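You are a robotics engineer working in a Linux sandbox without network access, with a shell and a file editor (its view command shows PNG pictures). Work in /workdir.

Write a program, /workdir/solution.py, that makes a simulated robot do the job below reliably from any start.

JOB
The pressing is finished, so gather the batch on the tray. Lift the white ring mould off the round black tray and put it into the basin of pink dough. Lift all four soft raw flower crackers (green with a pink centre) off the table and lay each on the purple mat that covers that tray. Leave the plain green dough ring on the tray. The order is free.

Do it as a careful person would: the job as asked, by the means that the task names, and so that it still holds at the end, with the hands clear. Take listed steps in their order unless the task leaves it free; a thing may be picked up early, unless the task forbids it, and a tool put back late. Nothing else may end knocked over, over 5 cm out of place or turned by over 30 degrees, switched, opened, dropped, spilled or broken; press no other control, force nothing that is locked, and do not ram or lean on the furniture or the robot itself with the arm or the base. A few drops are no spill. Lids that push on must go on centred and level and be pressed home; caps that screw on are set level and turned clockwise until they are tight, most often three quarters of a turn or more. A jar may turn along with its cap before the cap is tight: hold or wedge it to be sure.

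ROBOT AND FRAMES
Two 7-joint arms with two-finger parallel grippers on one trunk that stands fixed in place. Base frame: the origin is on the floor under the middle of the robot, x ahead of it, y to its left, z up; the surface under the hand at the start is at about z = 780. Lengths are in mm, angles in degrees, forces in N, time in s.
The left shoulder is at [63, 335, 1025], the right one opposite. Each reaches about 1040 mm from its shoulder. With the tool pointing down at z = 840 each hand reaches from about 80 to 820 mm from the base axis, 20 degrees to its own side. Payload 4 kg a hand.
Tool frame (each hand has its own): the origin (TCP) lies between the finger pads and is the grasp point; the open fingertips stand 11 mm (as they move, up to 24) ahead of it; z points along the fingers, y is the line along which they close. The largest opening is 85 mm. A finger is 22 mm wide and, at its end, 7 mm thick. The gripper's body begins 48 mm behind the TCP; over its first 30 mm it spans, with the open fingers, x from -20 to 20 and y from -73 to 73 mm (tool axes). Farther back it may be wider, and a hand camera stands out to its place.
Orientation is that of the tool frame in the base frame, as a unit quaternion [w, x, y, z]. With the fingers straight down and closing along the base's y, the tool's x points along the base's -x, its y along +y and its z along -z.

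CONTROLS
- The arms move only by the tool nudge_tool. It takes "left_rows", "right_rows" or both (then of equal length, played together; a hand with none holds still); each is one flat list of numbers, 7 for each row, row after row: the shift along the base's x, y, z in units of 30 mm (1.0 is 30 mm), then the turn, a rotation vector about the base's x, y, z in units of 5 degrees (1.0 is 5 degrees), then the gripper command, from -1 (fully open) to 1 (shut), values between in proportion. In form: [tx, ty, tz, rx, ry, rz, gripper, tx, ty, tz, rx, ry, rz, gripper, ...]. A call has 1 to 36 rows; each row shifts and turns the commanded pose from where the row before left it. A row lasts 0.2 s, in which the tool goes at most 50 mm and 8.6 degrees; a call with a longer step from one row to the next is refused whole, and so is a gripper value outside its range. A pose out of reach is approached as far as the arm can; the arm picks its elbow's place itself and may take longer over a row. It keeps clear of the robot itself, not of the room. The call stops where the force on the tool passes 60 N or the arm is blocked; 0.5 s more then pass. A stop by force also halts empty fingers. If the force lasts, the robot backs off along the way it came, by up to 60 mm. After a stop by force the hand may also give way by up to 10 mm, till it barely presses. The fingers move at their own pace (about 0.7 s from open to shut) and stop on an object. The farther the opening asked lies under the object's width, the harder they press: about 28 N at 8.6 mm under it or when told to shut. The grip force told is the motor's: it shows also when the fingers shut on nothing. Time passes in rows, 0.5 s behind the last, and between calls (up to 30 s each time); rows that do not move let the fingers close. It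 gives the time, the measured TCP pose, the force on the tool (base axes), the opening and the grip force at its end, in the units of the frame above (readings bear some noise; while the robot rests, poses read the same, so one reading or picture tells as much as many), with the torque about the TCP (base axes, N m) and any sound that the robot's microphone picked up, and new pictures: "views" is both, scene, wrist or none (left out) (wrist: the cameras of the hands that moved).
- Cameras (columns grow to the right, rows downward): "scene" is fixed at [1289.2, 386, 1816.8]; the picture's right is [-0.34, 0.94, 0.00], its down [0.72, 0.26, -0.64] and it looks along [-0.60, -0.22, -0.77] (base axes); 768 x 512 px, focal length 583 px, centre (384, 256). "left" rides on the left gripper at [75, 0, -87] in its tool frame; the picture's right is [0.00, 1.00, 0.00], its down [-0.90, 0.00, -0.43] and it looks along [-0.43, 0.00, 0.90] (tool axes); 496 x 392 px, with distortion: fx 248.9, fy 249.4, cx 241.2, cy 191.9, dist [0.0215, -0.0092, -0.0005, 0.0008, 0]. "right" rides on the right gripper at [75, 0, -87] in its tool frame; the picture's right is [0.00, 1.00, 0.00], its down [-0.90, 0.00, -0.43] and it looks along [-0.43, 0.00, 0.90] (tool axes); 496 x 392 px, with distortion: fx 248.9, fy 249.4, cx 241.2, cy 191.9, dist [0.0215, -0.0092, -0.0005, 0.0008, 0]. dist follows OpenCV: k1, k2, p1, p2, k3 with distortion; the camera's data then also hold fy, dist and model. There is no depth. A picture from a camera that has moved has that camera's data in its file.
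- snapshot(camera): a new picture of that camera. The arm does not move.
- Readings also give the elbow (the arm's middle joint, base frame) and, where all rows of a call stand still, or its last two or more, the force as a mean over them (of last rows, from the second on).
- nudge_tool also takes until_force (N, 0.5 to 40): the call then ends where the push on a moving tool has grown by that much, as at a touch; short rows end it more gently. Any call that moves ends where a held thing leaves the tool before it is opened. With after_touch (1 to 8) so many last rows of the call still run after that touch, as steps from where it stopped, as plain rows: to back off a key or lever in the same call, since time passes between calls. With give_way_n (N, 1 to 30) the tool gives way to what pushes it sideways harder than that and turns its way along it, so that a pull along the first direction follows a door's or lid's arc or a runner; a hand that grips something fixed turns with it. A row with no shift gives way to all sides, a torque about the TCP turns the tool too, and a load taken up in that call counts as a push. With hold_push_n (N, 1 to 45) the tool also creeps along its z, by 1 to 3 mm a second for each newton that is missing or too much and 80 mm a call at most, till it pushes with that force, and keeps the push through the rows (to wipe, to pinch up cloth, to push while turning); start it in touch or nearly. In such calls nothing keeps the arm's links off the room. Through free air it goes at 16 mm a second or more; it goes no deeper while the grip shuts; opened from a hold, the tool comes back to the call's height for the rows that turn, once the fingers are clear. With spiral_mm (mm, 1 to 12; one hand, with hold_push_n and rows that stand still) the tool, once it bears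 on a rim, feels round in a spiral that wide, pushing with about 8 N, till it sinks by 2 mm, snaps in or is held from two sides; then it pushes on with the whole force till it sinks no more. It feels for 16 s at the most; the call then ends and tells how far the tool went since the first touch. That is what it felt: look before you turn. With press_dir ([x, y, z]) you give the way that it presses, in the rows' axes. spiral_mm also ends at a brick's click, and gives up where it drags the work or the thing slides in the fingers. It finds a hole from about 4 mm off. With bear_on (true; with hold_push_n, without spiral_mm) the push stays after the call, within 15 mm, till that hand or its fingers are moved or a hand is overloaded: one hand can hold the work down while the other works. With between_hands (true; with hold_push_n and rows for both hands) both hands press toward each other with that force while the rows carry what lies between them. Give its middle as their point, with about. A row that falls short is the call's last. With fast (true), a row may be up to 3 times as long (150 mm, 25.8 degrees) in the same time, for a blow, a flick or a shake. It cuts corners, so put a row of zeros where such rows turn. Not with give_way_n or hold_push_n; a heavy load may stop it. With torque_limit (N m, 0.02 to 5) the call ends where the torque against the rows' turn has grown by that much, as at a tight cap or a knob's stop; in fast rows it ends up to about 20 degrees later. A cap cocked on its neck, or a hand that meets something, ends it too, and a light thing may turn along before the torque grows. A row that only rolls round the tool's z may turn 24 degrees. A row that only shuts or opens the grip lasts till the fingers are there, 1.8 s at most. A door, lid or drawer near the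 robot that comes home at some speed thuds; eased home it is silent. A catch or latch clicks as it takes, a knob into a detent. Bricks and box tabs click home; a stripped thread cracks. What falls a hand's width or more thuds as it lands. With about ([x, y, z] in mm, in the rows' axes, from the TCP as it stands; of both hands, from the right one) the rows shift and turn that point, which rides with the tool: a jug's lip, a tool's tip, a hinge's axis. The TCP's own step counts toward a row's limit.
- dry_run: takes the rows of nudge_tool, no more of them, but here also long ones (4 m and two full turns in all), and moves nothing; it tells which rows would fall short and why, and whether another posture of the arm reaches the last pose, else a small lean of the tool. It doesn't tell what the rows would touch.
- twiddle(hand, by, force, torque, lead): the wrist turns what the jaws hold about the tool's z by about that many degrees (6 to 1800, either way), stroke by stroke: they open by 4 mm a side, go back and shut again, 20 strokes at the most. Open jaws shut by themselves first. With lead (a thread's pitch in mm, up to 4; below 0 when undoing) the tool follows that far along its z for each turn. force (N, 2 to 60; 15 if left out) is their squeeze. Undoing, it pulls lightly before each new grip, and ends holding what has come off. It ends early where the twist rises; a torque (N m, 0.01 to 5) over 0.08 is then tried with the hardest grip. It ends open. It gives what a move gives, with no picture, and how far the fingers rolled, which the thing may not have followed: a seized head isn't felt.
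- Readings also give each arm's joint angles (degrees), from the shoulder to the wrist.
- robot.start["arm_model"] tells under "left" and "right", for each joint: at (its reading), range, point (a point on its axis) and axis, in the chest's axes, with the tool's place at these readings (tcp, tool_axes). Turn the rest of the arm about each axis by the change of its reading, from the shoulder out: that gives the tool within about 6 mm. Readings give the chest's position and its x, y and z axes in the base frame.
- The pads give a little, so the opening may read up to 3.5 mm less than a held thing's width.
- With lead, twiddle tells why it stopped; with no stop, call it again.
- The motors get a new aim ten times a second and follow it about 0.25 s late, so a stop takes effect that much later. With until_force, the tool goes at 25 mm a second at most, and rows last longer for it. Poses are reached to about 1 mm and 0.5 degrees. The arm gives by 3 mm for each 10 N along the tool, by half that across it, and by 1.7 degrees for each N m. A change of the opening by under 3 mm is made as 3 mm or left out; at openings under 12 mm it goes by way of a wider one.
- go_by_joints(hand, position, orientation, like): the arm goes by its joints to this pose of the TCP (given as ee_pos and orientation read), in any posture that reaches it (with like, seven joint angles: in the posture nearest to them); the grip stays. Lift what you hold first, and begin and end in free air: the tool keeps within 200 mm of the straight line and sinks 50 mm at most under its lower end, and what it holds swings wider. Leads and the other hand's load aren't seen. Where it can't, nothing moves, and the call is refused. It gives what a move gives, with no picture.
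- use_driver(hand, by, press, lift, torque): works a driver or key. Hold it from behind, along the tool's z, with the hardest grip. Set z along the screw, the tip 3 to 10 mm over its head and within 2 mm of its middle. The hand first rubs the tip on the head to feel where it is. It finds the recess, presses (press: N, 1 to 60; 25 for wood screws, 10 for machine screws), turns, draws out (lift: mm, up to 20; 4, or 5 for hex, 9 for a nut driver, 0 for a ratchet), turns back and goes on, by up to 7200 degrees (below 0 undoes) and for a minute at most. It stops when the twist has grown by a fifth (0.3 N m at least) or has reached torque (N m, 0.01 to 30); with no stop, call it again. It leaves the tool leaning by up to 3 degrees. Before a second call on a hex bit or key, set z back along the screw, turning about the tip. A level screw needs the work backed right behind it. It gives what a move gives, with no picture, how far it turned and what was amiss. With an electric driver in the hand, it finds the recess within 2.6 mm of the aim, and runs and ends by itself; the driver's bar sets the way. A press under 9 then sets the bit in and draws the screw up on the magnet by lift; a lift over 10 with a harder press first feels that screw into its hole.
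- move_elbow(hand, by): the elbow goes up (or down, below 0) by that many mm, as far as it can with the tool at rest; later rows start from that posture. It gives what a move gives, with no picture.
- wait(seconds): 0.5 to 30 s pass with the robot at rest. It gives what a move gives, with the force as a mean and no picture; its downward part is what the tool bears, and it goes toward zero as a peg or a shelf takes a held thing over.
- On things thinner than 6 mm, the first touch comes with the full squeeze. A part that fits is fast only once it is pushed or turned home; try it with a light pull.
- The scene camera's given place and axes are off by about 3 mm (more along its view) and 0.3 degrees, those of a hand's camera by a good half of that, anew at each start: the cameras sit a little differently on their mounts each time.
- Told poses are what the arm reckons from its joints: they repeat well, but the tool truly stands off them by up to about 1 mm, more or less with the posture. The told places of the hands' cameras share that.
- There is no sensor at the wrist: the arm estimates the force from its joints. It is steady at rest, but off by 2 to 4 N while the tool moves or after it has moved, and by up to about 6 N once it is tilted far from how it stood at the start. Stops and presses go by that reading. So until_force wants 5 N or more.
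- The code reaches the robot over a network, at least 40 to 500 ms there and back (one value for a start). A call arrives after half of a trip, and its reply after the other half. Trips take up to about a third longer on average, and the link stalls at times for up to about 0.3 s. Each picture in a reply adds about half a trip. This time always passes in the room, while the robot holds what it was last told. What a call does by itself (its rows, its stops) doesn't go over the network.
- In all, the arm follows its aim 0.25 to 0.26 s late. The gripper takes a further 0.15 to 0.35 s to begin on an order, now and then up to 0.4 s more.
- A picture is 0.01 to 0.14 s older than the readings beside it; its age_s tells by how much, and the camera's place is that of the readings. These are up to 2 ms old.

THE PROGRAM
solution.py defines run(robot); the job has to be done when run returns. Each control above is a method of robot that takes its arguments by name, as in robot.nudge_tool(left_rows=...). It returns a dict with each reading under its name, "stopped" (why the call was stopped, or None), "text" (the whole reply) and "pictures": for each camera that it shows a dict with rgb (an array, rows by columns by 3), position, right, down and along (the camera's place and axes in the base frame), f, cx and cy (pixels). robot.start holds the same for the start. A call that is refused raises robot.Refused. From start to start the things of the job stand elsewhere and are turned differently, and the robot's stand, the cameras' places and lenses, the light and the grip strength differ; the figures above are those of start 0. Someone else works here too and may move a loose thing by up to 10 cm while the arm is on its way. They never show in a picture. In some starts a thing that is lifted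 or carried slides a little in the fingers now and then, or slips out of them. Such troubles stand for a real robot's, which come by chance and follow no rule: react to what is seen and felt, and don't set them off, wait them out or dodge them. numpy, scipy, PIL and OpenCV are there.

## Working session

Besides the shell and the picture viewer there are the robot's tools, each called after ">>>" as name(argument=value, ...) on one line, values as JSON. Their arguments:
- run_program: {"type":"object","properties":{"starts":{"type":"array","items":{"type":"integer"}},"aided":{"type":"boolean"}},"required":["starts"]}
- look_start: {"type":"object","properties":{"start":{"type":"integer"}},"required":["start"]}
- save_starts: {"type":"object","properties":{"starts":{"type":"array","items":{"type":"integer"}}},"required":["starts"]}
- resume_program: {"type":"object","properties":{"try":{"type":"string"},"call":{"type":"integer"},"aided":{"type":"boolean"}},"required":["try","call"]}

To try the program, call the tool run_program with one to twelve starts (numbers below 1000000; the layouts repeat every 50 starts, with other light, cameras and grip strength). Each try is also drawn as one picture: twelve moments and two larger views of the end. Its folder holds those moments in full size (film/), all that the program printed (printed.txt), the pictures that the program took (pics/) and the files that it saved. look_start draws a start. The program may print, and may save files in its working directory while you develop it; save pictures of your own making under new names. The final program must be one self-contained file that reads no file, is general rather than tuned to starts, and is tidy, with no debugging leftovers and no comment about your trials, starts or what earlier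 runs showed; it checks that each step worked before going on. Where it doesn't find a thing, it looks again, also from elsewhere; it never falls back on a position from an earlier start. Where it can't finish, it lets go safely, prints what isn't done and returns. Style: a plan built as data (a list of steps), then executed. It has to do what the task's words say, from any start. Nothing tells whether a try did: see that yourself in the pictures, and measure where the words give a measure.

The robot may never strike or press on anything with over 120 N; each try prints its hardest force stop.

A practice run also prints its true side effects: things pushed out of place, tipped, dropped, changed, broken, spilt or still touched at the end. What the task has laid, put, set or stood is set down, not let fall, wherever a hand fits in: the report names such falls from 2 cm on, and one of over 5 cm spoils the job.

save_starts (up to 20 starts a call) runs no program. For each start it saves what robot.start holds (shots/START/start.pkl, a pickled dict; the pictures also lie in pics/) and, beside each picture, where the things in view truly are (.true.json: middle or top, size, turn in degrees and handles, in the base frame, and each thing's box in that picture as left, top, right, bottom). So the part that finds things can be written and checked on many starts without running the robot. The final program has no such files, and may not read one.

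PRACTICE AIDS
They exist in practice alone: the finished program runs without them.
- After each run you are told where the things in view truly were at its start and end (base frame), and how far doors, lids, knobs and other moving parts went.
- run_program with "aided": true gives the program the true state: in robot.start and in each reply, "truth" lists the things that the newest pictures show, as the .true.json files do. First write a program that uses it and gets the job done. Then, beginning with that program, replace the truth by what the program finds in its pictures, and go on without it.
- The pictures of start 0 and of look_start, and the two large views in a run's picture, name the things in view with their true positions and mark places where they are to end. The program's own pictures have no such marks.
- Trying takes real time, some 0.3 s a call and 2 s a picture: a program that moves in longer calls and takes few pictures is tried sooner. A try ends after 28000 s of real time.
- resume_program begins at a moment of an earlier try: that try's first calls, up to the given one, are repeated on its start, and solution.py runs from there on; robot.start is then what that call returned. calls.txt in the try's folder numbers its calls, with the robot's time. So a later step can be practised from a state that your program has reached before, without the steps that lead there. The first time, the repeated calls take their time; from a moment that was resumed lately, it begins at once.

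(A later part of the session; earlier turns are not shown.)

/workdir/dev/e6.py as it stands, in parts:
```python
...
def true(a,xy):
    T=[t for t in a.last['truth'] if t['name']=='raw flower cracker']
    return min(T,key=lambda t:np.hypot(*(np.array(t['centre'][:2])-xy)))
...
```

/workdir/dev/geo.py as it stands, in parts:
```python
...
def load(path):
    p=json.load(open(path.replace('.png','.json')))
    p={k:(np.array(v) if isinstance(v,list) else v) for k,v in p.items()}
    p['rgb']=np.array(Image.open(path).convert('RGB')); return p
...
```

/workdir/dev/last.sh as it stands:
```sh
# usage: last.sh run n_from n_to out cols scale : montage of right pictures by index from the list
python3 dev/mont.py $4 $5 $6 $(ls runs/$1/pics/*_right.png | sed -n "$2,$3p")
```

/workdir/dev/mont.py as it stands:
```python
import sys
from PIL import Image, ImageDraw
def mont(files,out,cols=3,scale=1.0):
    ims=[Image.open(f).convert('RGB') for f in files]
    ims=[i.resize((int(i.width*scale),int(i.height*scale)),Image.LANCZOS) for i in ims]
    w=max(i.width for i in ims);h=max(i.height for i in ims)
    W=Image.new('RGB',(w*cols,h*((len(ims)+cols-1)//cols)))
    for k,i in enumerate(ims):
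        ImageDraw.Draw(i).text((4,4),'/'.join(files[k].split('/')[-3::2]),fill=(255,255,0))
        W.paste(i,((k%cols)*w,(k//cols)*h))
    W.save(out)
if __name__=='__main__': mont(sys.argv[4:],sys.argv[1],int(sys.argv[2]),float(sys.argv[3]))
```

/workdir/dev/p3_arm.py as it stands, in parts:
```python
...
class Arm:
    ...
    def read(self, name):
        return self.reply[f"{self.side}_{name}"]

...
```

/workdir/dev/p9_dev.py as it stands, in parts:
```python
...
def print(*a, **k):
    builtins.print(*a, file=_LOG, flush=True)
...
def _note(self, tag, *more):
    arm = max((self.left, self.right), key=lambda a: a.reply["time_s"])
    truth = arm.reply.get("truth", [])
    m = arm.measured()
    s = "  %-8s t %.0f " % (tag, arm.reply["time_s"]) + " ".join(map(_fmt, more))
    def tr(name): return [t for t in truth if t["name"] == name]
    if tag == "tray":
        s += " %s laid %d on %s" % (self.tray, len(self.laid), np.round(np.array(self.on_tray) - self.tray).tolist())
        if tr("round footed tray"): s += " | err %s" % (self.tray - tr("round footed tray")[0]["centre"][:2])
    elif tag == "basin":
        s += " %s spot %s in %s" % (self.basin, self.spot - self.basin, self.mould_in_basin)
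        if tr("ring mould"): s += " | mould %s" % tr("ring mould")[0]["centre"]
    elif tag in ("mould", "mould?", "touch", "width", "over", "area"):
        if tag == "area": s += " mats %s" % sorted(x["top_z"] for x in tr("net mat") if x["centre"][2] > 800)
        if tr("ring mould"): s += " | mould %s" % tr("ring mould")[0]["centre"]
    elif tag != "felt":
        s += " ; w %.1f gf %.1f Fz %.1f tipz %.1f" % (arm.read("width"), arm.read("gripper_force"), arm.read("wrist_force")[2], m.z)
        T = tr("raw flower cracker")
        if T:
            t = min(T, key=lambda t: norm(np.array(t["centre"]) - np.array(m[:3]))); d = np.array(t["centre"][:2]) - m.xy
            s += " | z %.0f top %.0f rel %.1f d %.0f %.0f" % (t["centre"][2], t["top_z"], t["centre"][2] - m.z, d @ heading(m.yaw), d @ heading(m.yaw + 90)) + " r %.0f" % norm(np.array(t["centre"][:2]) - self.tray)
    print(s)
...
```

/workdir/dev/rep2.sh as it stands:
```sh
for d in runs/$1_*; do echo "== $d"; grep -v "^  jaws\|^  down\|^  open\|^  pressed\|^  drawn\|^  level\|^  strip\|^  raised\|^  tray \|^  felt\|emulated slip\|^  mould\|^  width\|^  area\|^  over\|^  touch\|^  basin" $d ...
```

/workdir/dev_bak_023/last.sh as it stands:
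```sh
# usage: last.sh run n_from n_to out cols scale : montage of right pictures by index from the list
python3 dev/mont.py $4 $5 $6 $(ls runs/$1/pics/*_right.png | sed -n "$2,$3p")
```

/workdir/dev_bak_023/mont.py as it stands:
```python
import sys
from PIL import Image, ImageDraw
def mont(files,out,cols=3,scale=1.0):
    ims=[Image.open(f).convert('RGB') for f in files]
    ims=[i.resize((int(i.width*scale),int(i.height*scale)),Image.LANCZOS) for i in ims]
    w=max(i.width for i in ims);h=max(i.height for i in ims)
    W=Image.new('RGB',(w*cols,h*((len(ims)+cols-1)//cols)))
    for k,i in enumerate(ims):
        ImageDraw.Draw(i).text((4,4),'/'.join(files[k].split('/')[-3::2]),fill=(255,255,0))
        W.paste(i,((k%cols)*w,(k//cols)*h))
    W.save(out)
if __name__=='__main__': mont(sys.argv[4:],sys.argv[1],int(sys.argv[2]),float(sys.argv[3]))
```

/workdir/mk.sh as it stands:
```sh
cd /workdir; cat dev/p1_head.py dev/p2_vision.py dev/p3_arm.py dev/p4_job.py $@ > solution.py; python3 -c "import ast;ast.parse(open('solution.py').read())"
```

>>> run_program(starts=[100,101,102,103,104,106,109,116], aided=false)

```text
start 100: the program ran to its end; ended at 225 s after 108 calls; force stops 0; side effects: none; picture: runs/027_start100/film.png
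truly, at the start (base frame, mm): ring mould middle [484.0, 21.0, 842.0], turned 107.0 degrees; pink dough basin middle [784.0, 450.0, 863.0], turned -90.0 degrees; raw flower cracker middle [352.0, -335.0, 784.0]; round tray top top [449.0, 8.0, 832.0], turned -90.0 degrees; raw flower cracker middle [361.0, -449.0, 784.0]; raw flower cracker middle [485.0, -306.0, 785.0]; raw flower cracker middle [500.0, -449.0, 784.0]; net mat middle [439.0, 2.0, 835.0], its own corners [[301.0, 143.0, 835.0], [301.0, -135.0, 835.0], [561.0, -152.0, 835.0], [578.0, 141.0, 835.0]], 100% lying open; green dough ring middle [436.0, 141.0, 839.0]; net mat middle [448.0, 8.0, 834.0], its own corners [[318.0, 157.0, 834.0], [296.0, -124.0, 834.0], [578.0, -142.0, 834.0], [583.0, 154.0, 834.0]], 100% lying open; net mat middle [453.0, 12.0, 833.0], its own corners [[311.0, 158.0, 833.0], [320.0, -144.0, 833.0], [595.0, -134.0, 833.0], [585.0, 166.0, 833.0]], 100% lying open; round footed tray middle [449.0, 8.0, 806.0], turned -90.0 degrees
truly, at the end (base frame, mm): ring mould middle [846.0, 493.0, 793.0], turned 105.0 degrees; pink dough basin middle [784.0, 450.0, 863.0], turned -90.0 degrees; raw flower cracker middle [525.0, 33.0, 841.0]; round tray top top [449.0, 8.0, 832.0], turned -90.0 degrees; raw flower cracker middle [498.0, -60.0, 840.0]; raw flower cracker middle [370.0, 47.0, 841.0]; raw flower cracker middle [389.0, -68.0, 840.0]; green dough paddle middle [366.0, 626.0, 932.0], turned 121.0 degrees; pink dough plunger middle [392.0, 409.0, 815.0], turned 16.0 degrees; pink dough press middle [388.0, 422.0, 813.0], turned 16.0 degrees; pink dough paddle middle [653.0, 437.0, 893.0], turned 30.0 degrees; green dough middle [486.0, 711.0, 844.0]; packing strap offcut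 middle [562.0, 336.0, 780.0], its own corners [[465.0, 319.0, 780.0], [459.0, 302.0, 780.0], [664.0, 355.0, 780.0], [660.0, 369.0, 780.0]], 100% lying open; green dough basin middle [476.0, 757.0, 863.0], turned -90.0 degrees; green dough plunger middle [548.0, 779.0, 935.0], turned 103.0 degrees; green dough ring middle [439.0, 139.0, 839.0]

start 101: the program ran to its end; ended at 220 s after 108 calls; force stops 0; side effects: none; picture: runs/027_start101/film.png
truly, at the start (base frame, mm): ring mould middle [341.0, -15.0, 844.0], turned -146.0 degrees; pink dough basin middle [733.0, 450.0, 863.0], turned -90.0 degrees; raw flower cracker middle [302.0, -335.0, 784.0]; round tray top top [399.0, 8.0, 832.0], turned -90.0 degrees; raw flower cracker middle [311.0, -449.0, 784.0]; raw flower cracker middle [435.0, -306.0, 785.0]; raw flower cracker middle [450.0, -449.0, 784.0]; net mat middle [390.0, 3.0, 835.0], its own corners [[250.0, 143.0, 835.0], [251.0, -134.0, 835.0], [512.0, -151.0, 835.0], [529.0, 142.0, 835.0]], 100% lying open; net mat middle [398.0, 8.0, 834.0], its own corners [[268.0, 157.0, 834.0], [246.0, -124.0, 834.0], [528.0, -142.0, 834.0], [533.0, 154.0, 834.0]], 100% lying open; net mat middle [403.0, 12.0, 833.0], its own corners [[261.0, 158.0, 833.0], [270.0, -144.0, 833.0], [545.0, -134.0, 833.0], [535.0, 166.0, 833.0]], 100% lying open; green dough ring middle [386.0, 142.0, 839.0]; round footed tray middle [399.0, 8.0, 806.0], turned -90.0 degrees
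truly, at the end (base frame, mm): ring mould middle [791.0, 495.0, 793.0], turned -144.0 degrees; pink dough basin middle [733.0, 450.0, 863.0], turned -90.0 degrees; raw flower cracker middle [344.0, -72.0, 840.0]; round tray top top [399.0, 8.0, 832.0], turned -90.0 degrees; raw flower cracker middle [451.0, -59.0, 840.0]; raw flower cracker middle [332.0, 42.0, 841.0]; raw flower cracker middle [472.0, 40.0, 840.0]; green dough paddle middle [316.0, 626.0, 932.0], turned 121.0 degrees; pink dough plunger middle [342.0, 409.0, 815.0], turned 16.0 degrees; pink dough press middle [338.0, 423.0, 813.0], turned 16.0 degrees; pink dough paddle middle [603.0, 437.0, 893.0], turned 30.0 degrees; bamboo stick middle [449.0, 401.0, 782.0], turned -86.0 degrees; packing strap offcut middle [512.0, 336.0, 780.0], its own corners [[415.0, 319.0, 780.0], [409.0, 302.0, 780.0], [614.0, 355.0, 780.0], [610.0, 369.0, 780.0]], 100% lying open; green dough middle [436.0, 711.0, 844.0]; green dough plunger middle [497.0, 779.0, 935.0], turned 103.0 degrees; green dough basin middle [426.0, 757.0, 863.0], turned -90.0 degrees

start 102: the program ran to its end; ended at 239 s after 114 calls; force stops 0; side effects: none; picture: runs/027_start102/film.png
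truly, at the start (base frame, mm): ring mould middle [581.0, 23.0, 842.0], turned 110.0 degrees; pink dough basin middle [784.0, 500.0, 863.0], turned -90.0 degrees; raw flower cracker middle [352.0, -285.0, 784.0]; round tray top top [449.0, 58.0, 832.0], turned -90.0 degrees; raw flower cracker middle [361.0, -399.0, 784.0]; raw flower cracker middle [485.0, -256.0, 785.0]; raw flower cracker middle [500.0, -399.0, 784.0]; net mat middle [440.0, 53.0, 835.0], its own corners [[300.0, 193.0, 835.0], [302.0, -85.0, 835.0], [562.0, -101.0, 835.0], [579.0, 191.0, 835.0]], 100% lying open; net mat middle [448.0, 58.0, 834.0], its own corners [[318.0, 207.0, 834.0], [296.0, -74.0, 834.0], [578.0, -92.0, 834.0], [583.0, 204.0, 834.0]], 100% lying open; net mat middle [453.0, 62.0, 833.0], its own corners [[311.0, 208.0, 833.0], [320.0, -94.0, 833.0], [595.0, -84.0, 833.0], [585.0, 216.0, 833.0]], 100% lying open; round footed tray middle [449.0, 58.0, 806.0], turned -90.0 degrees; green dough ring middle [436.0, 192.0, 839.0]
truly, at the end (base frame, mm): ring mould middle [845.0, 546.0, 793.0], turned 114.0 degrees; pink dough basin middle [784.0, 500.0, 863.0], turned -90.0 degrees; raw flower cracker middle [513.0, 86.0, 841.0]; round tray top top [449.0, 58.0, 832.0], turned -90.0 degrees; raw flower cracker middle [491.0, -10.0, 840.0]; raw flower cracker middle [364.0, 96.0, 841.0]; raw flower cracker middle [386.0, -15.0, 841.0]; pink dough plunger middle [392.0, 459.0, 815.0], turned 16.0 degrees; pink dough press middle [388.0, 472.0, 813.0], turned 16.0 degrees; green dough paddle middle [366.0, 676.0, 932.0], turned 121.0 degrees; pink dough paddle middle [653.0, 487.0, 893.0], turned 30.0 degrees; packing strap offcut middle [562.0, 386.0, 780.0], its own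 corners [[465.0, 369.0, 780.0], [459.0, 352.0, 780.0], [664.0, 405.0, 780.0], [660.0, 419.0, 780.0]], 100% lying open; green dough ring middle [444.0, 188.0, 839.0]; green dough middle [486.0, 761.0, 844.0]

start 103: the program ran to its end; ended at 333 s after 162 calls; force stops 0; side effects: none; picture: runs/027_start103/film.png
truly, at the start (base frame, mm): ring mould middle [394.0, -36.0, 842.0], turned -111.0 degrees; pink dough basin middle [783.0, 500.0, 863.0], turned -90.0 degrees; raw flower cracker middle [352.0, -285.0, 784.0]; round tray top top [449.0, 58.0, 832.0], turned -90.0 degrees; raw flower cracker middle [361.0, -399.0, 784.0]; raw flower cracker middle [485.0, -256.0, 785.0]; raw flower cracker middle [500.0, -399.0, 784.0]; net mat middle [439.0, 53.0, 835.0], its own corners [[300.0, 193.0, 835.0], [302.0, -85.0, 835.0], [560.0, -101.0, 835.0], [579.0, 191.0, 835.0]], 100% lying open; net mat middle [448.0, 58.0, 834.0], its own corners [[318.0, 207.0, 834.0], [296.0, -74.0, 834.0], [578.0, -92.0, 834.0], [583.0, 204.0, 834.0]], 100% lying open; net mat middle [453.0, 62.0, 833.0], its own corners [[311.0, 208.0, 833.0], [320.0, -94.0, 833.0], [595.0, -84.0, 833.0], [585.0, 216.0, 833.0]], 100% lying open; round footed tray middle [449.0, 58.0, 806.0], turned -90.0 degrees; green dough ring middle [436.0, 192.0, 839.0]
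truly, at the end (base frame, mm): ring mould middle [848.0, 545.0, 793.0], turned -107.0 degrees; pink dough basin middle [783.0, 500.0, 863.0], turned -90.0 degrees; raw flower cracker middle [496.0, 62.0, 841.0]; round tray top top [449.0, 58.0, 832.0], turned -90.0 degrees; raw flower cracker middle [355.0, 25.0, 840.0]; raw flower cracker middle [358.0, 105.0, 841.0]; raw flower cracker middle [451.0, -26.0, 842.0]; pink dough plunger middle [392.0, 459.0, 815.0], turned 16.0 degrees; pink dough press middle [388.0, 473.0, 813.0], turned 16.0 degrees; green dough paddle middle [366.0, 676.0, 932.0], turned 121.0 degrees; pink dough paddle middle [652.0, 487.0, 893.0], turned 30.0 degrees; green dough ring middle [423.0, 201.0, 839.0]; packing strap offcut middle [562.0, 386.0, 780.0], its own corners [[465.0, 369.0, 780.0], [459.0, 352.0, 780.0], [664.0, 405.0, 780.0], [660.0, 419.0, 780.0]], 100% lying open; green dough middle [486.0, 761.0, 844.0]

start 104: the program ran to its end; ended at 263 s after 125 calls; force stops 0; side effects: none; picture: runs/027_start104/film.png
truly, at the start (base frame, mm): ring mould middle [244.0, 35.0, 842.0], turned 169.0 degrees; pink dough basin middle [684.0, 500.0, 863.0], turned -90.0 degrees; raw flower cracker middle [252.0, -285.0, 784.0]; round tray top top [349.0, 58.0, 832.0], turned -90.0 degrees; raw flower cracker middle [261.0, -399.0, 784.0]; raw flower cracker middle [385.0, -256.0, 785.0]; raw flower cracker middle [400.0, -399.0, 784.0]; net mat middle [340.0, 53.0, 835.0], its own corners [[200.0, 193.0, 835.0], [202.0, -85.0, 835.0], [462.0, -101.0, 835.0], [479.0, 192.0, 835.0]], 100% lying open; net mat middle [348.0, 58.0, 834.0], its own corners [[218.0, 207.0, 834.0], [196.0, -74.0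, 834.0], [478.0, -92.0, 834.0], [483.0, 204.0, 834.0]], 100% lying open; net mat middle [353.0, 62.0, 833.0], its own corners [[211.0, 208.0, 833.0], [220.0, -94.0, 833.0], [495.0, -84.0, 833.0], [485.0, 216.0, 833.0]], 100% lying open; round footed tray middle [349.0, 58.0, 806.0], turned -90.0 degrees; green dough ring middle [336.0, 192.0, 839.0]
truly, at the end (base frame, mm): ring mould middle [746.0, 546.0, 793.0], turned 161.0 degrees; pink dough basin middle [684.0, 500.0, 863.0], turned -90.0 degrees; raw flower cracker middle [398.0, -12.0, 841.0]; round tray top top [349.0, 58.0, 832.0], turned -90.0 degrees; raw flower cracker middle [288.0, 10.0, 840.0]; raw flower cracker middle [271.0, 112.0, 841.0]; raw flower cracker middle [436.0, 98.0, 840.0]; pink dough paddle middle [553.0, 487.0, 893.0], turned 30.0 degrees; pink dough plunger middle [292.0, 459.0, 815.0], turned 16.0 degrees; pink dough press middle [288.0, 472.0, 813.0], turned 16.0 degrees; green dough paddle middle [266.0, 676.0, 932.0], turned 121.0 degrees; bamboo stick middle [399.0, 451.0, 782.0], turned -86.0 degrees; packing strap offcut middle [462.0, 386.0, 780.0], its own corners [[365.0, 369.0, 780.0], [359.0, 352.0, 780.0], [564.0, 405.0, 780.0], [560.0, 419.0, 780.0]], 100% lying open; green dough ring middle [337.0, 196.0, 839.0]; pink dough middle [624.0, 484.0, 806.0]; green dough middle [386.0, 761.0, 844.0]

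start 106: the program ran to its end; ended at 146 s after 68 calls; force stops 0; side effects: none; picture: runs/027_start106/film.png
truly, at the start (base frame, mm): ring mould middle [540.0, -31.0, 844.0], turned -5.0 degrees; pink dough basin middle [784.0, 500.0, 863.0], turned -90.0 degrees; raw flower cracker middle [352.0, -285.0, 784.0]; round tray top top [449.0, 58.0, 832.0], turned -90.0 degrees; raw flower cracker middle [361.0, -399.0, 784.0]; raw flower cracker middle [485.0, -256.0, 785.0]; raw flower cracker middle [500.0, -399.0, 784.0]; net mat middle [440.0, 53.0, 836.0], its own corners [[300.0, 193.0, 835.0], [302.0, -85.0, 835.0], [562.0, -101.0, 837.0], [579.0, 192.0, 835.0]], 100% lying open; net mat middle [448.0, 58.0, 834.0], its own corners [[318.0, 207.0, 834.0], [296.0, -74.0, 834.0], [578.0, -92.0, 834.0], [583.0, 204.0, 834.0]], 100% lying open; net mat middle [453.0, 62.0, 833.0], its own corners [[311.0, 208.0, 833.0], [320.0, -94.0, 833.0], [595.0, -84.0, 833.0], [585.0, 216.0, 833.0]], 100% lying open; round footed tray middle [449.0, 58.0, 806.0], turned -90.0 degrees; green dough ring middle [436.0, 192.0, 839.0]
truly, at the end (base frame, mm): ring mould middle [540.0, -31.0, 844.0], turned -5.0 degrees; pink dough basin middle [784.0, 500.0, 863.0], turned -90.0 degrees; raw flower cracker middle [352.0, -285.0, 784.0]; round tray top top [449.0, 58.0, 832.0], turned -90.0 degrees; raw flower cracker middle [361.0, -399.0, 784.0]; raw flower cracker middle [485.0, -256.0, 785.0]; raw flower cracker middle [500.0, -399.0, 784.0]; pink dough plunger middle [392.0, 459.0, 815.0], turned 16.0 degrees; pink dough press middle [388.0, 472.0, 813.0], turned 16.0 degrees; green dough paddle middle [366.0, 676.0, 932.0], turned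 121.0 degrees; pink dough paddle middle [652.0, 487.0, 893.0], turned 29.0 degrees; bamboo stick middle [499.0, 451.0, 782.0], turned -86.0 degrees; packing strap offcut middle [562.0, 386.0, 780.0], its own corners [[465.0, 369.0, 780.0], [459.0, 352.0, 780.0], [664.0, 405.0, 780.0], [660.0, 419.0, 780.0]], 100% lying open; green dough ring middle [436.0, 192.0, 839.0]; green dough middle [486.0, 761.0, 844.0]

start 109: the program ran to its end; ended at 272 s after 129 calls; force stops 0; side effects: none; picture: runs/027_start109/film.png
truly, at the start (base frame, mm): ring mould middle [399.0, -71.0, 842.0], turned 134.0 degrees; pink dough basin middle [784.0, 450.0, 863.0], turned -90.0 degrees; raw flower cracker middle [352.0, -335.0, 784.0]; round tray top top [449.0, 8.0, 832.0], turned -90.0 degrees; raw flower cracker middle [361.0, -449.0, 784.0]; raw flower cracker middle [485.0, -306.0, 785.0]; raw flower cracker middle [500.0, -449.0, 784.0]; net mat middle [441.0, 3.0, 835.0], its own corners [[300.0, 143.0, 835.0], [304.0, -135.0, 835.0], [563.0, -150.0, 835.0], [579.0, 142.0, 835.0]], 100% lying open; net mat middle [448.0, 8.0, 834.0], its own corners [[318.0, 157.0, 834.0], [297.0, -125.0, 834.0], [578.0, -142.0, 834.0], [583.0, 154.0, 834.0]], 100% lying open; net mat middle [453.0, 12.0, 833.0], its own corners [[311.0, 158.0, 833.0], [320.0, -144.0, 833.0], [595.0, -134.0, 833.0], [585.0, 166.0, 833.0]], 100% lying open; green dough ring middle [436.0, 142.0, 839.0]; round footed tray middle [449.0, 8.0, 806.0], turned -90.0 degrees
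truly, at the end (base frame, mm): ring mould middle [849.0, 493.0, 793.0], turned 133.0 degrees; pink dough basin middle [784.0, 450.0, 863.0], turned -90.0 degrees; raw flower cracker middle [528.0, 37.0, 841.0]; round tray top top [449.0, 8.0, 832.0], turned -90.0 degrees; raw flower cracker middle [492.0, -68.0, 840.0]; raw flower cracker middle [379.0, 47.0, 841.0]; raw flower cracker middle [399.0, -59.0, 841.0]; green dough paddle middle [366.0, 626.0, 932.0], turned 121.0 degrees; pink dough plunger middle [392.0, 409.0, 815.0], turned 16.0 degrees; pink dough press middle [388.0, 422.0, 813.0], turned 16.0 degrees; pink dough paddle middle [653.0, 437.0, 893.0], turned 29.0 degrees; green dough middle [486.0, 711.0, 844.0]; packing strap offcut middle [562.0, 336.0, 780.0], its own corners [[465.0, 319.0, 780.0], [459.0, 302.0, 780.0], [664.0, 355.0, 780.0], [660.0, 369.0, 780.0]], 100% lying open; green dough basin middle [476.0, 757.0, 863.0], turned -90.0 degrees; green dough plunger middle [548.0, 779.0, 935.0], turned 103.0 degrees; green dough ring middle [435.0, 141.0, 839.0]

start 116: the program ran to its end; ended at 261 s after 113 calls; force stops 0; side effects: none; picture: runs/027_start116/film.png
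truly, at the start (base frame, mm): ring mould middle [449.0, -6.0, 844.0], turned 160.0 degrees; pink dough basin middle [733.0, 500.0, 863.0], turned -90.0 degrees; raw flower cracker middle [302.0, -285.0, 784.0]; round tray top top [399.0, 58.0, 832.0], turned -90.0 degrees; raw flower cracker middle [311.0, -399.0, 784.0]; raw flower cracker middle [435.0, -256.0, 785.0]; raw flower cracker middle [450.0, -399.0, 784.0]; net mat middle [390.0, 53.0, 835.0], its own corners [[250.0, 193.0, 835.0], [252.0, -85.0, 835.0], [512.0, -101.0, 835.0], [529.0, 192.0, 835.0]], 100% lying open; net mat middle [398.0, 58.0, 834.0], its own corners [[268.0, 207.0, 834.0], [246.0, -74.0, 834.0], [528.0, -92.0, 834.0], [533.0, 204.0, 834.0]], 100% lying open; net mat middle [403.0, 62.0, 833.0], its own corners [[261.0, 208.0, 833.0], [270.0, -94.0, 833.0], [545.0, -84.0, 833.0], [535.0, 216.0, 833.0]], 100% lying open; round footed tray middle [399.0, 58.0, 806.0], turned -90.0 degrees; green dough ring middle [386.0, 192.0, 839.0]
truly, at the end (base frame, mm): ring mould middle [796.0, 545.0, 793.0], turned 161.0 degrees; pink dough basin middle [733.0, 500.0, 863.0], turned -90.0 degrees; raw flower cracker middle [454.0, -21.0, 841.0]; round tray top top [399.0, 58.0, 832.0], turned -90.0 degrees; raw flower cracker middle [336.0, -13.0, 840.0]; raw flower cracker middle [337.0, 99.0, 841.0]; raw flower cracker middle [500.0, 90.0, 841.0]; pink dough plunger middle [342.0, 459.0, 815.0], turned 16.0 degrees; pink dough press middle [338.0, 473.0, 813.0], turned 16.0 degrees; green dough paddle middle [316.0, 676.0, 932.0], turned 121.0 degrees; pink dough paddle middle [603.0, 487.0, 893.0], turned 30.0 degrees; green dough ring middle [404.0, 189.0, 839.0]; pink dough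 middle [674.0, 484.0, 806.0]; green dough middle [436.0, 761.0, 844.0]; green dough plunger middle [497.0, 829.0, 935.0], turned 103.0 degrees; green dough basin middle [426.0, 807.0, 863.0], turned -90.0 degrees
```

```bash
cd /workdir && sh dev/rep2.sh 027; cat runs/027*/log.txt | grep "^  felt" | awk '{print int($5+0.5), $6}' | sort -n | uniq -c | tr '\n' ';'
```

```text
== runs/027_start100
== runs/027_start101
== runs/027_start102
== runs/027_start103
== runs/027_start104
 1   push     t 150 781.16 [ 249.6 -279.3] ; w 0 gf 16.1 Fz 4 tipz 781.2
 1   pushed   t 156  ; w 0 gf 15.3 Fz -0.1 tipz 810.3
 1   push     t 204 780.90 [ 272.2 -398.4] ; w 0 gf 16.5 Fz 3.8 tipz 780.9
 1   pushed   t 209  ; w 0 gf 17.1 Fz 0.4 tipz 810.7
== runs/027_start106
 6  the tray and the basin are found: the tray or the basin is not to be seen
 1 Not done: the tray and the basin are found; the mould lies in the basin; cracker 1 ; cracker 2 lies on the mat; cracker 3 lies on the mat; cracker 4 lies o
== runs/027_start109
 1  the mould lies in the basin: stopped in row 5 (left hand): the held thing left the tool; the commanded pose is now the measured one
== runs/027_start116
      1 778 True;     16 779 True;      8 780 True;      1 781 True;      2 782 True;      1 836 True;
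```

```bash
cd /workdir && ls runs/027_start106/pics/*.png | sed 's/.*\///' | head -12 | tr '\n' ' '; python3 dev/mont.py v/a1.png 3 0.7 $(ls runs/027_start106/pics/*.png | head -9); grep -v "^  jaws\|^  down\|^  open\|^  pressed\|^  drawn\|^  level" runs/027_start103/log.txt | cut -c1-130; grep "area\|raised\|tray" runs/027_start116/log.txt | cut -c1-120
```

```text
000_left.png 000_right.png 000_scene.png 005_scene.png 009_right.png 013_scene.png 015_right.png 019_left.png 025_right.png 028_scene.png 030_right.png 034_left.png   basin    t 16  [786. 500.] spot [62. 46.] in False
  tray     t 20  [450.  60.] laid 0 on [[-2.0, 124.0]]
  mould?   t 20 ([397.5 -34.5] 0.99 836.00) ([364.5 -61.5] 0.38 780.00)
  mould    t 22 [397.5 -36.5] 0.96
  mould    t 24 [397.5 -37.5] 0.74
  width    t 31 4.40
  width    t 32 4.40
  area     t 32 0.00 mats []
  width    t 37 4.40
  over     t 37 20.00 [778. 500.] [778. 500.]
  width    t 39 4.00
  touch    t 44 797.77 [-1.3, -2.3, 0.6] 4.40
  basin    t 50  [786. 500.] spot [62. 46.] in True
  felt     t 63 1 779.79 True 0.50 92.65 130.00 [8.1, 34.2, 1.6, 114.9, -6.9, 27.8, -50.5]
  strip    t 77 10.61 31.89 ; w 85.2 gf 0.3 Fz 2.1 tipz 838.4
  raised   t 88 [1.2 1.6] ; w 85.2 gf 0.1 Fz -1.8 tipz 884.8
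  tray     t 91  [450.  60.] laid 1 on [[-6.0, 124.0], [-94.0, 38.0]]
  felt     t 102 1 779.59 True 1.30 91.30 270.00 [-3.6, 30.1, -16.3, 128.5, 16.5, 27.3, 64.2]
  strip    t 117 6.73 35.77 ; w 85.2 gf 0.1 Fz 2.6 tipz 838.3
  raised   t 128 [14.1 37.5] ; w 85.2 gf 0.1 Fz -0.7 tipz 883.8
  strip    t 129 -1.35 40.00 ; w 85.2 gf 0.1 Fz 1.5 tipz 843.5
  raised   t 140 [18.4 37.5] ; w 85.2 gf 0.0 Fz -2.6 tipz 884.4
  strip    t 142 2.47 40.00 ; w 85.2 gf 0.0 Fz 0.6 tipz 842.5
  raised   t 152 [16.2 24.6] ; w 85.2 gf 0.1 Fz -1.7 tipz 883.6
  strip    t 154 -13.91 28.59 ; w 85.2 gf 0.0 Fz 0.8 tipz 842.6
  raised   t 165 [26.5 42.7] ; w 85.2 gf 0.1 Fz -0.6 tipz 883.5
  strip    t 167 5.33 37.17 ; w 85.2 gf 0.2 Fz 2.3 tipz 843.0
  raised   t 178 [ 3.  27.5] ; w 85.2 gf 0.0 Fz -0.8 tipz 883.0
  tray     t 180  [450.  60.] laid 2 on [[50.0, 8.0], [-18.0, 136.0], [-98.0, 42.0]]
  felt     t 191 1 779.79 True 1.70 91.32 260.00 [-14.7, 41.4, -8.5, 98.7, 7.9, 44.7, 82.4]
  strip    t 206 10.25 32.25 ; w 85.2 gf 0.0 Fz 1.3 tipz 838.5
  raised   t 217 [11.5 25.4] ; w 85.2 gf 0.0 Fz -2.1 tipz 884.2
  strip    t 219 -15.31 27.19 ; w 85.2 gf 0.2 Fz 0.8 tipz 844.1
  raised   t 230 [ 7.9 30.7] ; w 85.2 gf 0.0 Fz -2.3 tipz 884.0
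  strip    t 232 13.14 29.36 ; w 85.2 gf 0.1 Fz 2.9 tipz 844.3
  raised   t 243 None ; w 85.2 gf 0.0 Fz -1.7 tipz 883.8
  tray     t 246  [430.  64.] laid 2 on [[66.0, 2.0], [4.0, 130.0], [-82.0, 40.0], [-30.0, -120.0]]
  felt     t 258 1 779.59 True 0.30 92.15 130.00 [-7.8, 27.4, 12.2, 133.4, -27.9, 19.7, -4.9]
  strip    t 274 -12.22 30.28 ; w 85.2 gf 0.1 Fz 1.5 tipz 838.5
  raised   t 285 [2.2 6.9] ; w 85.2 gf 0.0 Fz -2.2 tipz 884.6
  tray     t 288  [430.  64.] laid 3 on [[66.0, 2.0], [0.0, 130.0], [-82.0, 40.0], [-66.0, -42.0], [-30.0, -120.0]]
  felt     t 303 1 836.10 True 3.80 100.94 140.00 [50.1, 28.3, 14.8, 111.2, -13.1, 37.7, -66.8]
  strip    t 314 3.65 38.85 ; w 84.8 gf 0.2 Fz 0.2 tipz 838.1
  raised   t 325 [1.6 3. ] ; w 85.2 gf 0.0 Fz -2.1 tipz 883.5
  tray     t 328  [430.  64.] laid 4 on [[66.0, 2.0], [2.0, 130.0], [-82.0, 40.0], [-66.0, -42.0], [20.0, -96.0]]
  tray     t 22  [398.  56.] laid 0 on [[0.0, 128.0]]
  area     t 38 0.02 mats []
  raised   t 100 [0.7 1.2] ; w 85.2 gf 0.0 Fz -0.3 tipz 883.9
  tray     t 104  [398.  56.] laid 1 on [[0.0, 126.0], [-82.0, 40.0]]
  raised   t 146 [4.4 6.2] ; w 85.2 gf 0.0 Fz -0.9 tipz 884.2
  raised   t 161 [ 0.5 22. ] ; w 85.2 gf 0.0 Fz -0.1 tipz 883.5
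  tray     t 164  [398.  56.] laid 2 on [[14.0, 126.0], [-68.0, 40.0], [100.0, 34.0]]
  raised   t 206 [0.7 1.1] ; w 85.2 gf 0.1 Fz -0.5 tipz 884.2
  tray     t 210  [398.  56.] laid 3 on [[52.0, -74.0], [14.0, 126.0], [-66.0, 38.0], [100.0, 34.0]]
  raised   t 252 [0.9 0.9] ; w 85.2 gf 0.0 Fz -0.1 tipz 884.8
  tray     t 255  [398.  56.] laid 4 on [[52.0, -74.0], [12.0, 126.0], [-68.0, 40.0], [-52.0, -70.0], [100.0, 34.0]]
```

View /workdir/v/a1.png

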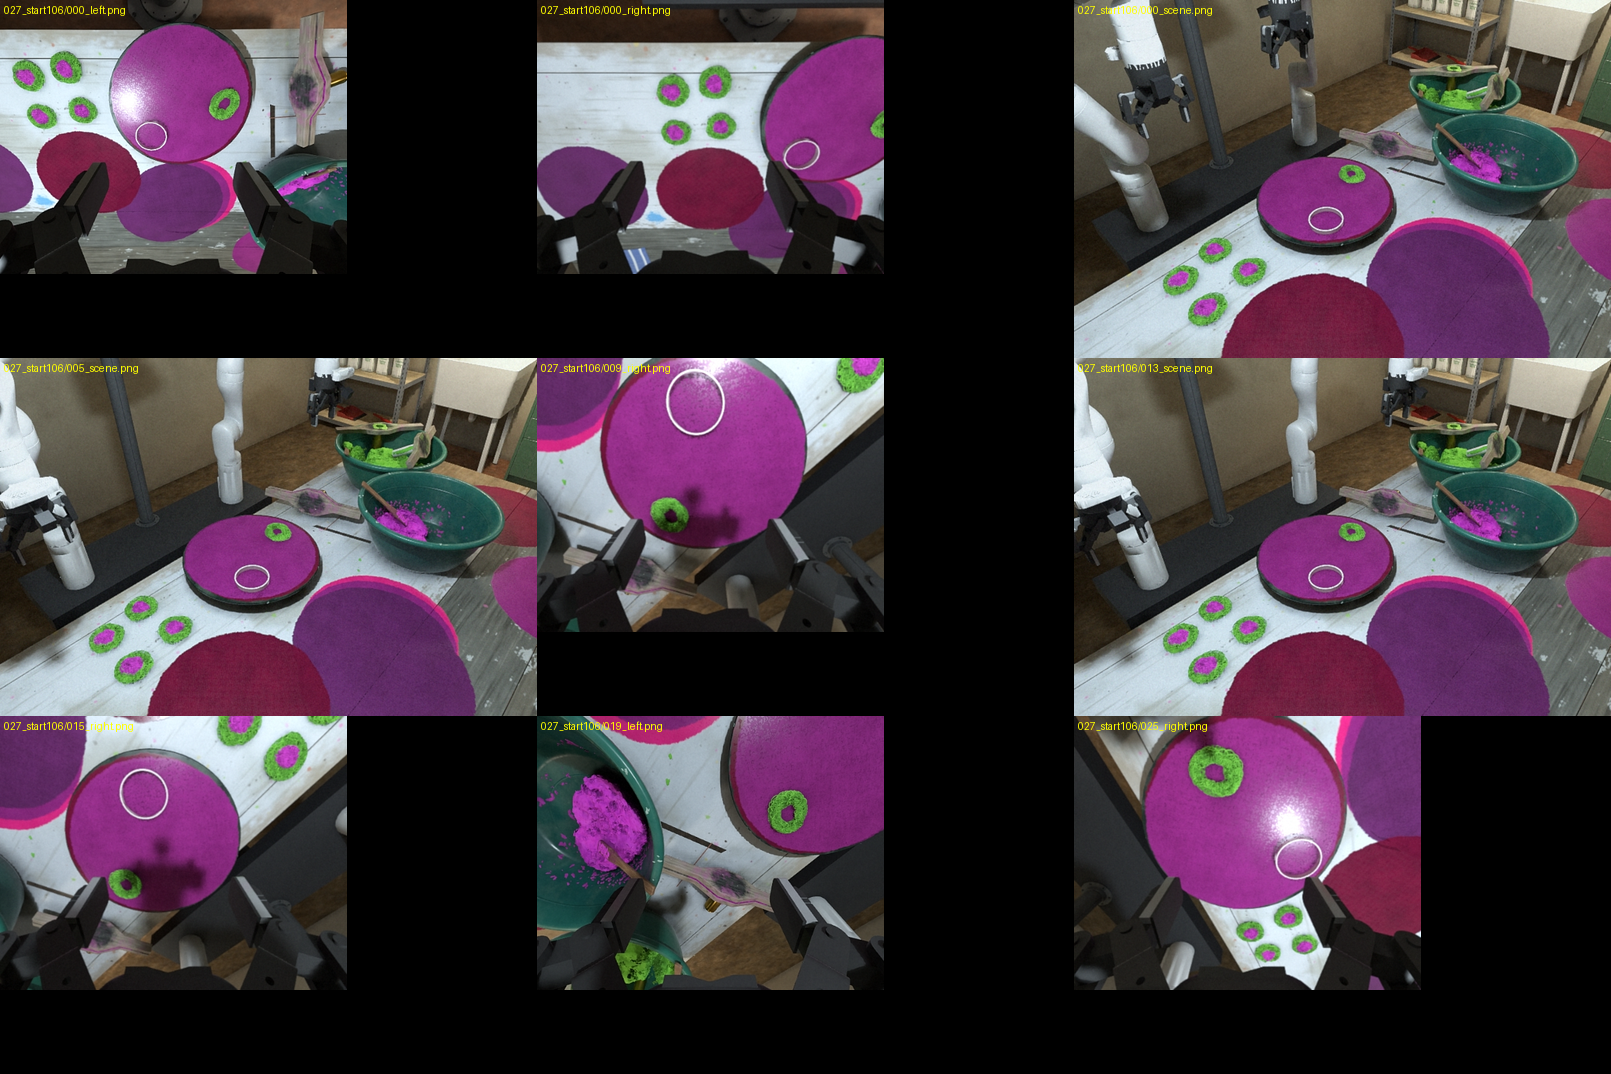

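>>> save_starts(starts=[100,101,102,103,104,105,106,107,108,109,110,111,112,113,114,115,116,117,118,119])

```text
shots/100: start.pkl, pics/000_scene.true.json, pics/000_right.true.json, pics/000_left.true.json
shots/101: start.pkl, pics/000_scene.true.json, pics/000_right.true.json, pics/000_left.true.json
shots/102: start.pkl, pics/000_scene.true.json, pics/000_right.true.json, pics/000_left.true.json
shots/103: start.pkl, pics/000_scene.true.json, pics/000_right.true.json, pics/000_left.true.json
shots/104: start.pkl, pics/000_scene.true.json, pics/000_right.true.json, pics/000_left.true.json
shots/105: start.pkl, pics/000_scene.true.json, pics/000_right.true.json, pics/000_left.true.json
shots/106: start.pkl, pics/000_scene.true.json, pics/000_right.true.json, pics/000_left.true.json
shots/107: start.pkl, pics/000_scene.true.json, pics/000_right.true.json, pics/000_left.true.json
shots/108: start.pkl, pics/000_scene.true.json, pics/000_right.true.json, pics/000_left.true.json
shots/109: start.pkl, pics/000_scene.true.json, pics/000_right.true.json, pics/000_left.true.json
shots/110: start.pkl, pics/000_scene.true.json, pics/000_right.true.json, pics/000_left.true.json
shots/111: start.pkl, pics/000_scene.true.json, pics/000_right.true.json, pics/000_left.true.json
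shots/112: start.pkl, pics/000_scene.true.json, pics/000_right.true.json, pics/000_left.true.json
shots/113: start.pkl, pics/000_scene.true.json, pics/000_right.true.json, pics/000_left.true.json
shots/114: start.pkl, pics/000_scene.true.json, pics/000_right.true.json, pics/000_left.true.json
shots/115: start.pkl, pics/000_scene.true.json, pics/000_right.true.json, pics/000_left.true.json
shots/116: start.pkl, pics/000_scene.true.json, pics/000_right.true.json, pics/000_left.true.json
shots/117: start.pkl, pics/000_scene.true.json, pics/000_right.true.json, pics/000_left.true.json
shots/118: start.pkl, pics/000_scene.true.json, pics/000_right.true.json, pics/000_left.true.json
shots/119: start.pkl, pics/000_scene.true.json, pics/000_right.true.json, pics/000_left.true.json
```

```bash
cd /workdir && ls runs/027_start103/pics/*_right.png | sed 's/.*\///; s/_right.png//' | tr '\n' ' '; sh dev/last.sh 027_start103 14 29 v/a1.png 4 0.75
```

```text
000 035 037 039 044 046 047 050 054 055 058 060 063 065 070 072 073 076 080 081 082 087 088 089 093 094 095 099 100 101 105 106 108 110 113 115 120 121 122 124 128 129 131 134 136 137 140 142 144 146 148 150 155 156 157 160 163 164 167 169 171 173 175 177 182 183 184 186 190 191 193 
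```

View /workdir/v/a1.png

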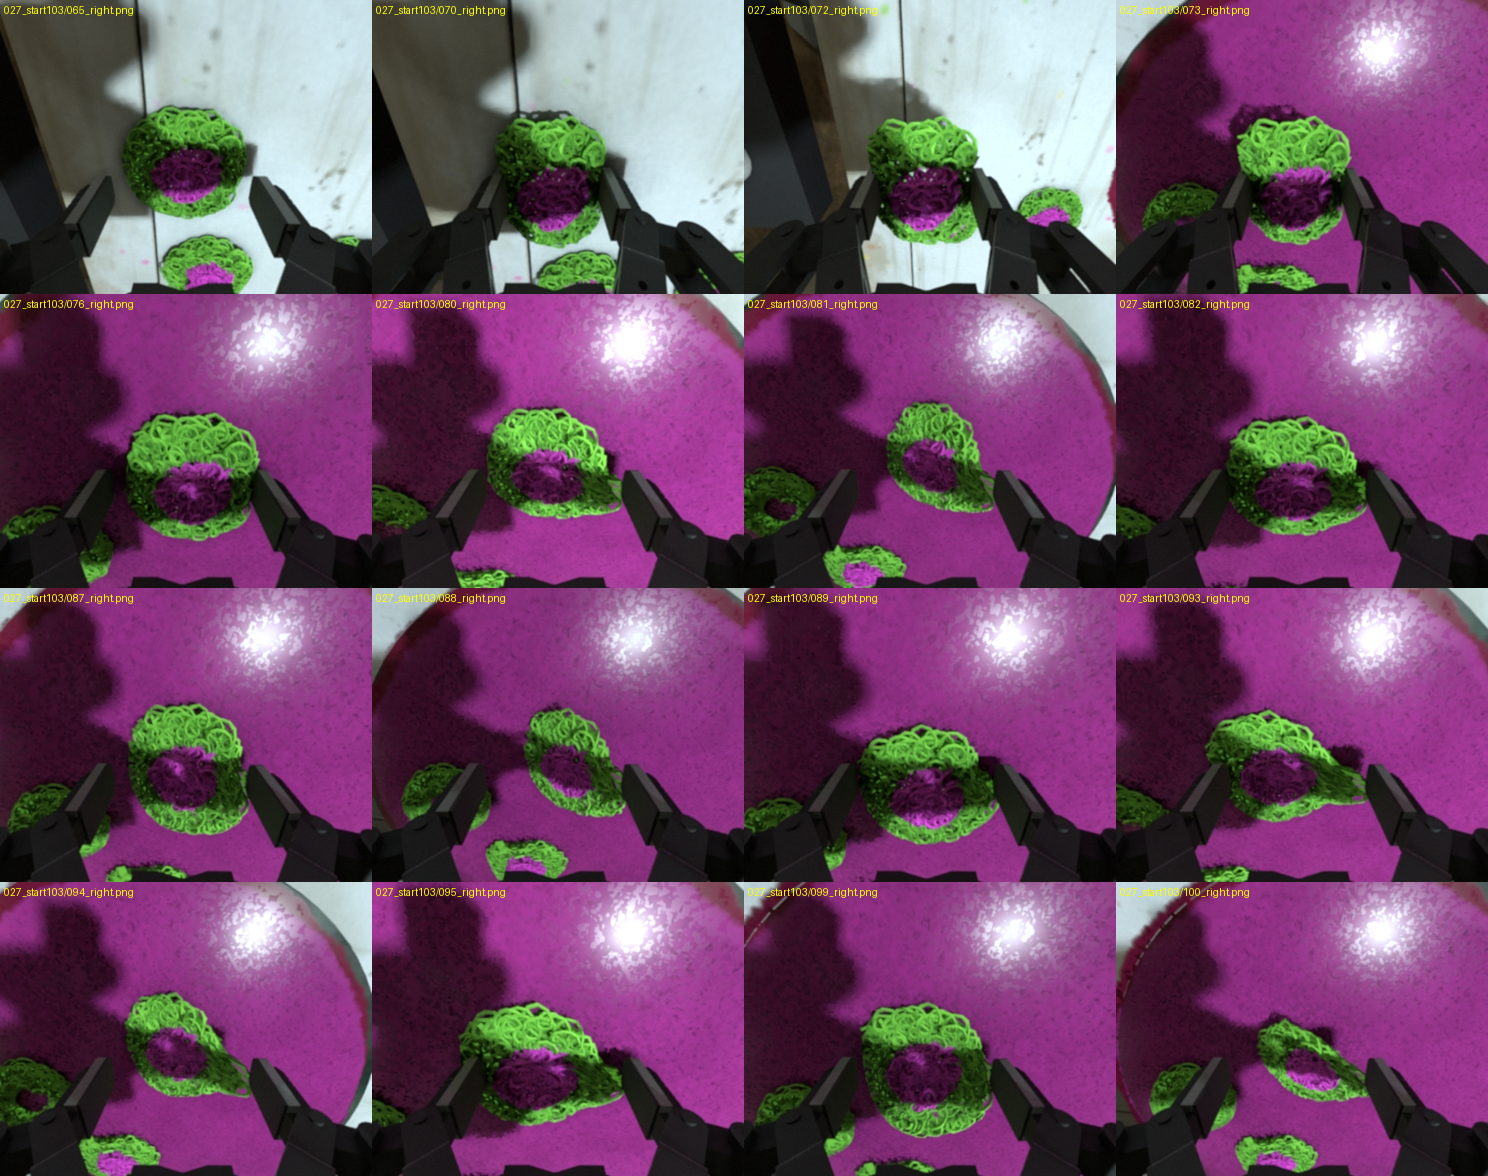

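```bash
cd /workdir && cat > dev/t_cling.py <<'E'
import glob,re,sys
for d in sorted(sum([glob.glob(f'runs/{r}_*') for r in sys.argv[1:]],[])):
    out=[];cur=None
    try: L=open(d+'/log.txt').read().splitlines()
    except: continue
    for l in L:
        w=l.split()
        if l.startswith('  felt'):
            nums=l.split('[')[0].split()
            cur=[float(nums[-2]),int(nums[3]),[]]; out.append(cur)
        elif l.startswith('  strip') and cur: cur[2].append(round(float(w[3])))
    print(d[5:],' '.join('%.0f%s%s'%(a,'+' if s>0 else '-',str(c).replace(' ','')) for a,s,c in out))
E
python3 dev/t_cling.py 016 017 021 027; python3 - <<'E'
import json,glob
for s in range(100,120):
    t=json.load(open(f'/workdir/shots/{s}/pics/000_scene.true.json'))
    t=t if isinstance(t,list) else t.get('things',t)
    print(s,[x.get('size') for x in t if x['name']=='raw flower cracker'][:4]) if s in (100,101,103,104,116) else None
E
```

```text
016_start3 89+[-1] 88+[]
016_start4 84+[8] 84+[-7]
017_start3 90+[10] 88+[-7] 88+[11] 89+[-13]
017_start4 85+[8] 84+[-2] 83+[9] 84+[-11]
017_start5 88+[7] 86+[-14] 87+[-7] 80+[6] 79+[5] 77+[5]
017_start6 87+[-1] 86+[-11] 86+[4] 86+[-13]
021_start10 88+[8] 88+[-2] 88+[-7] 88+[-11,45]
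021_start11 88+[-1] 87+[1] 87+[-11] 87+[-5] 85+[9]
021_start12 90+[10] 87+[-8] 88+[-12] 88+[-5]
021_start13 89+[-9] 88+[8] 89+[-12] 89-[10]
021_start14 88+[0] 87+[-1] 87+[-12] 88+[-9]
021_start55 91+[-2] 91+[-1] 89+[-8,45] 90+[-15]
021_start7 90+[-1] 88+[-1] 89+[-9] 90+[-13]
021_start8 87+[-1] 86+[10] 87+[6] 87+[-5]
027_start100 87+[-1] 85+[-5] 84+[0] 86+[-12]
027_start101 84+[8] 82+[-6] 84+[-12] 84+[-8]
027_start102 88+[-11] 87+[-16] 87+[-9] 87+[-5]
027_start103 93+[11] 91+[7,-1,2,-14,5] 91+[10,-15,13] 92+[-12] 101+[4]
027_start104 88+[1] 86+[10] 82+[4] 86+[10,-46]
027_start106 
027_start109 87+[6] 88+[-5] 86+[-11] 87+[-10]
027_start116 89+[-1] 89+[-1,44] 88+[-2] 88+[-6]
100 [None, None, None, None]
101 [None, None, None, None]
103 [None, None, None, None]
104 [None, None, None, None]
116 [None, None, None, None]
```

```bash
cd /workdir && python3 - <<'E'
s=open('dev/p9_dev.py').read()
s=s.replace('''    truth = arm.reply.get("truth", [])
''','''    truth = arm.reply.get("truth", [])
    if tag in ("pressed", "drawn") and "truth" in self.robot.start: truth = self.robot.snapshot(camera="right").get("truth", [])
''')
open('dev/p9_dev.py','w').write(s)
E
sh mk.sh dev/p9_dev.py
```

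```text
(no output)
```

>>> run_program(starts=[103], aided=true)

```text
start 103: the program ran to its end; ended at 175 s after 94 calls; force stops 0; side effects: none; picture: runs/029_start103/film.png
truly, at the start (base frame, mm): ring mould middle [394.0, -36.0, 842.0], turned -111.0 degrees; pink dough basin middle [783.0, 500.0, 863.0], turned -90.0 degrees; raw flower cracker middle [352.0, -285.0, 784.0]; round tray top top [449.0, 58.0, 832.0], turned -90.0 degrees; raw flower cracker middle [361.0, -399.0, 784.0]; raw flower cracker middle [485.0, -256.0, 785.0]; raw flower cracker middle [500.0, -399.0, 784.0]; net mat middle [439.0, 53.0, 835.0], its own corners [[300.0, 193.0, 835.0], [302.0, -85.0, 835.0], [560.0, -101.0, 835.0], [579.0, 191.0, 835.0]], 100% lying open; net mat middle [448.0, 58.0, 834.0], its own corners [[318.0, 207.0, 834.0], [296.0, -74.0, 834.0], [578.0, -92.0, 834.0], [583.0, 204.0, 834.0]], 100% lying open; net mat middle [453.0, 62.0, 833.0], its own corners [[311.0, 208.0, 833.0], [320.0, -94.0, 833.0], [595.0, -84.0, 833.0], [585.0, 216.0, 833.0]], 100% lying open; round footed tray middle [449.0, 58.0, 806.0], turned -90.0 degrees; green dough ring middle [436.0, 192.0, 839.0]
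truly, at the end (base frame, mm): ring mould middle [848.0, 545.0, 793.0], turned -108.0 degrees; pink dough basin middle [783.0, 500.0, 863.0], turned -90.0 degrees; raw flower cracker middle [535.0, 97.0, 843.0]; round tray top top [449.0, 58.0, 832.0], turned -90.0 degrees; raw flower cracker middle [361.0, -399.0, 784.0]; raw flower cracker middle [376.0, 105.0, 841.0]; raw flower cracker middle [460.0, -31.0, 840.0]; pink dough plunger middle [392.0, 459.0, 815.0], turned 16.0 degrees; pink dough press middle [388.0, 473.0, 813.0], turned 16.0 degrees; green dough paddle middle [366.0, 676.0, 932.0], turned 121.0 degrees; pink dough paddle middle [653.0, 487.0, 893.0], turned 30.0 degrees; packing strap offcut middle [562.0, 386.0, 780.0], its own corners [[465.0, 369.0, 780.0], [459.0, 352.0, 780.0], [664.0, 405.0, 780.0], [660.0, 419.0, 780.0]], 100% lying open; green dough ring middle [438.0, 189.0, 839.0]; green dough middle [486.0, 761.0, 844.0]
```

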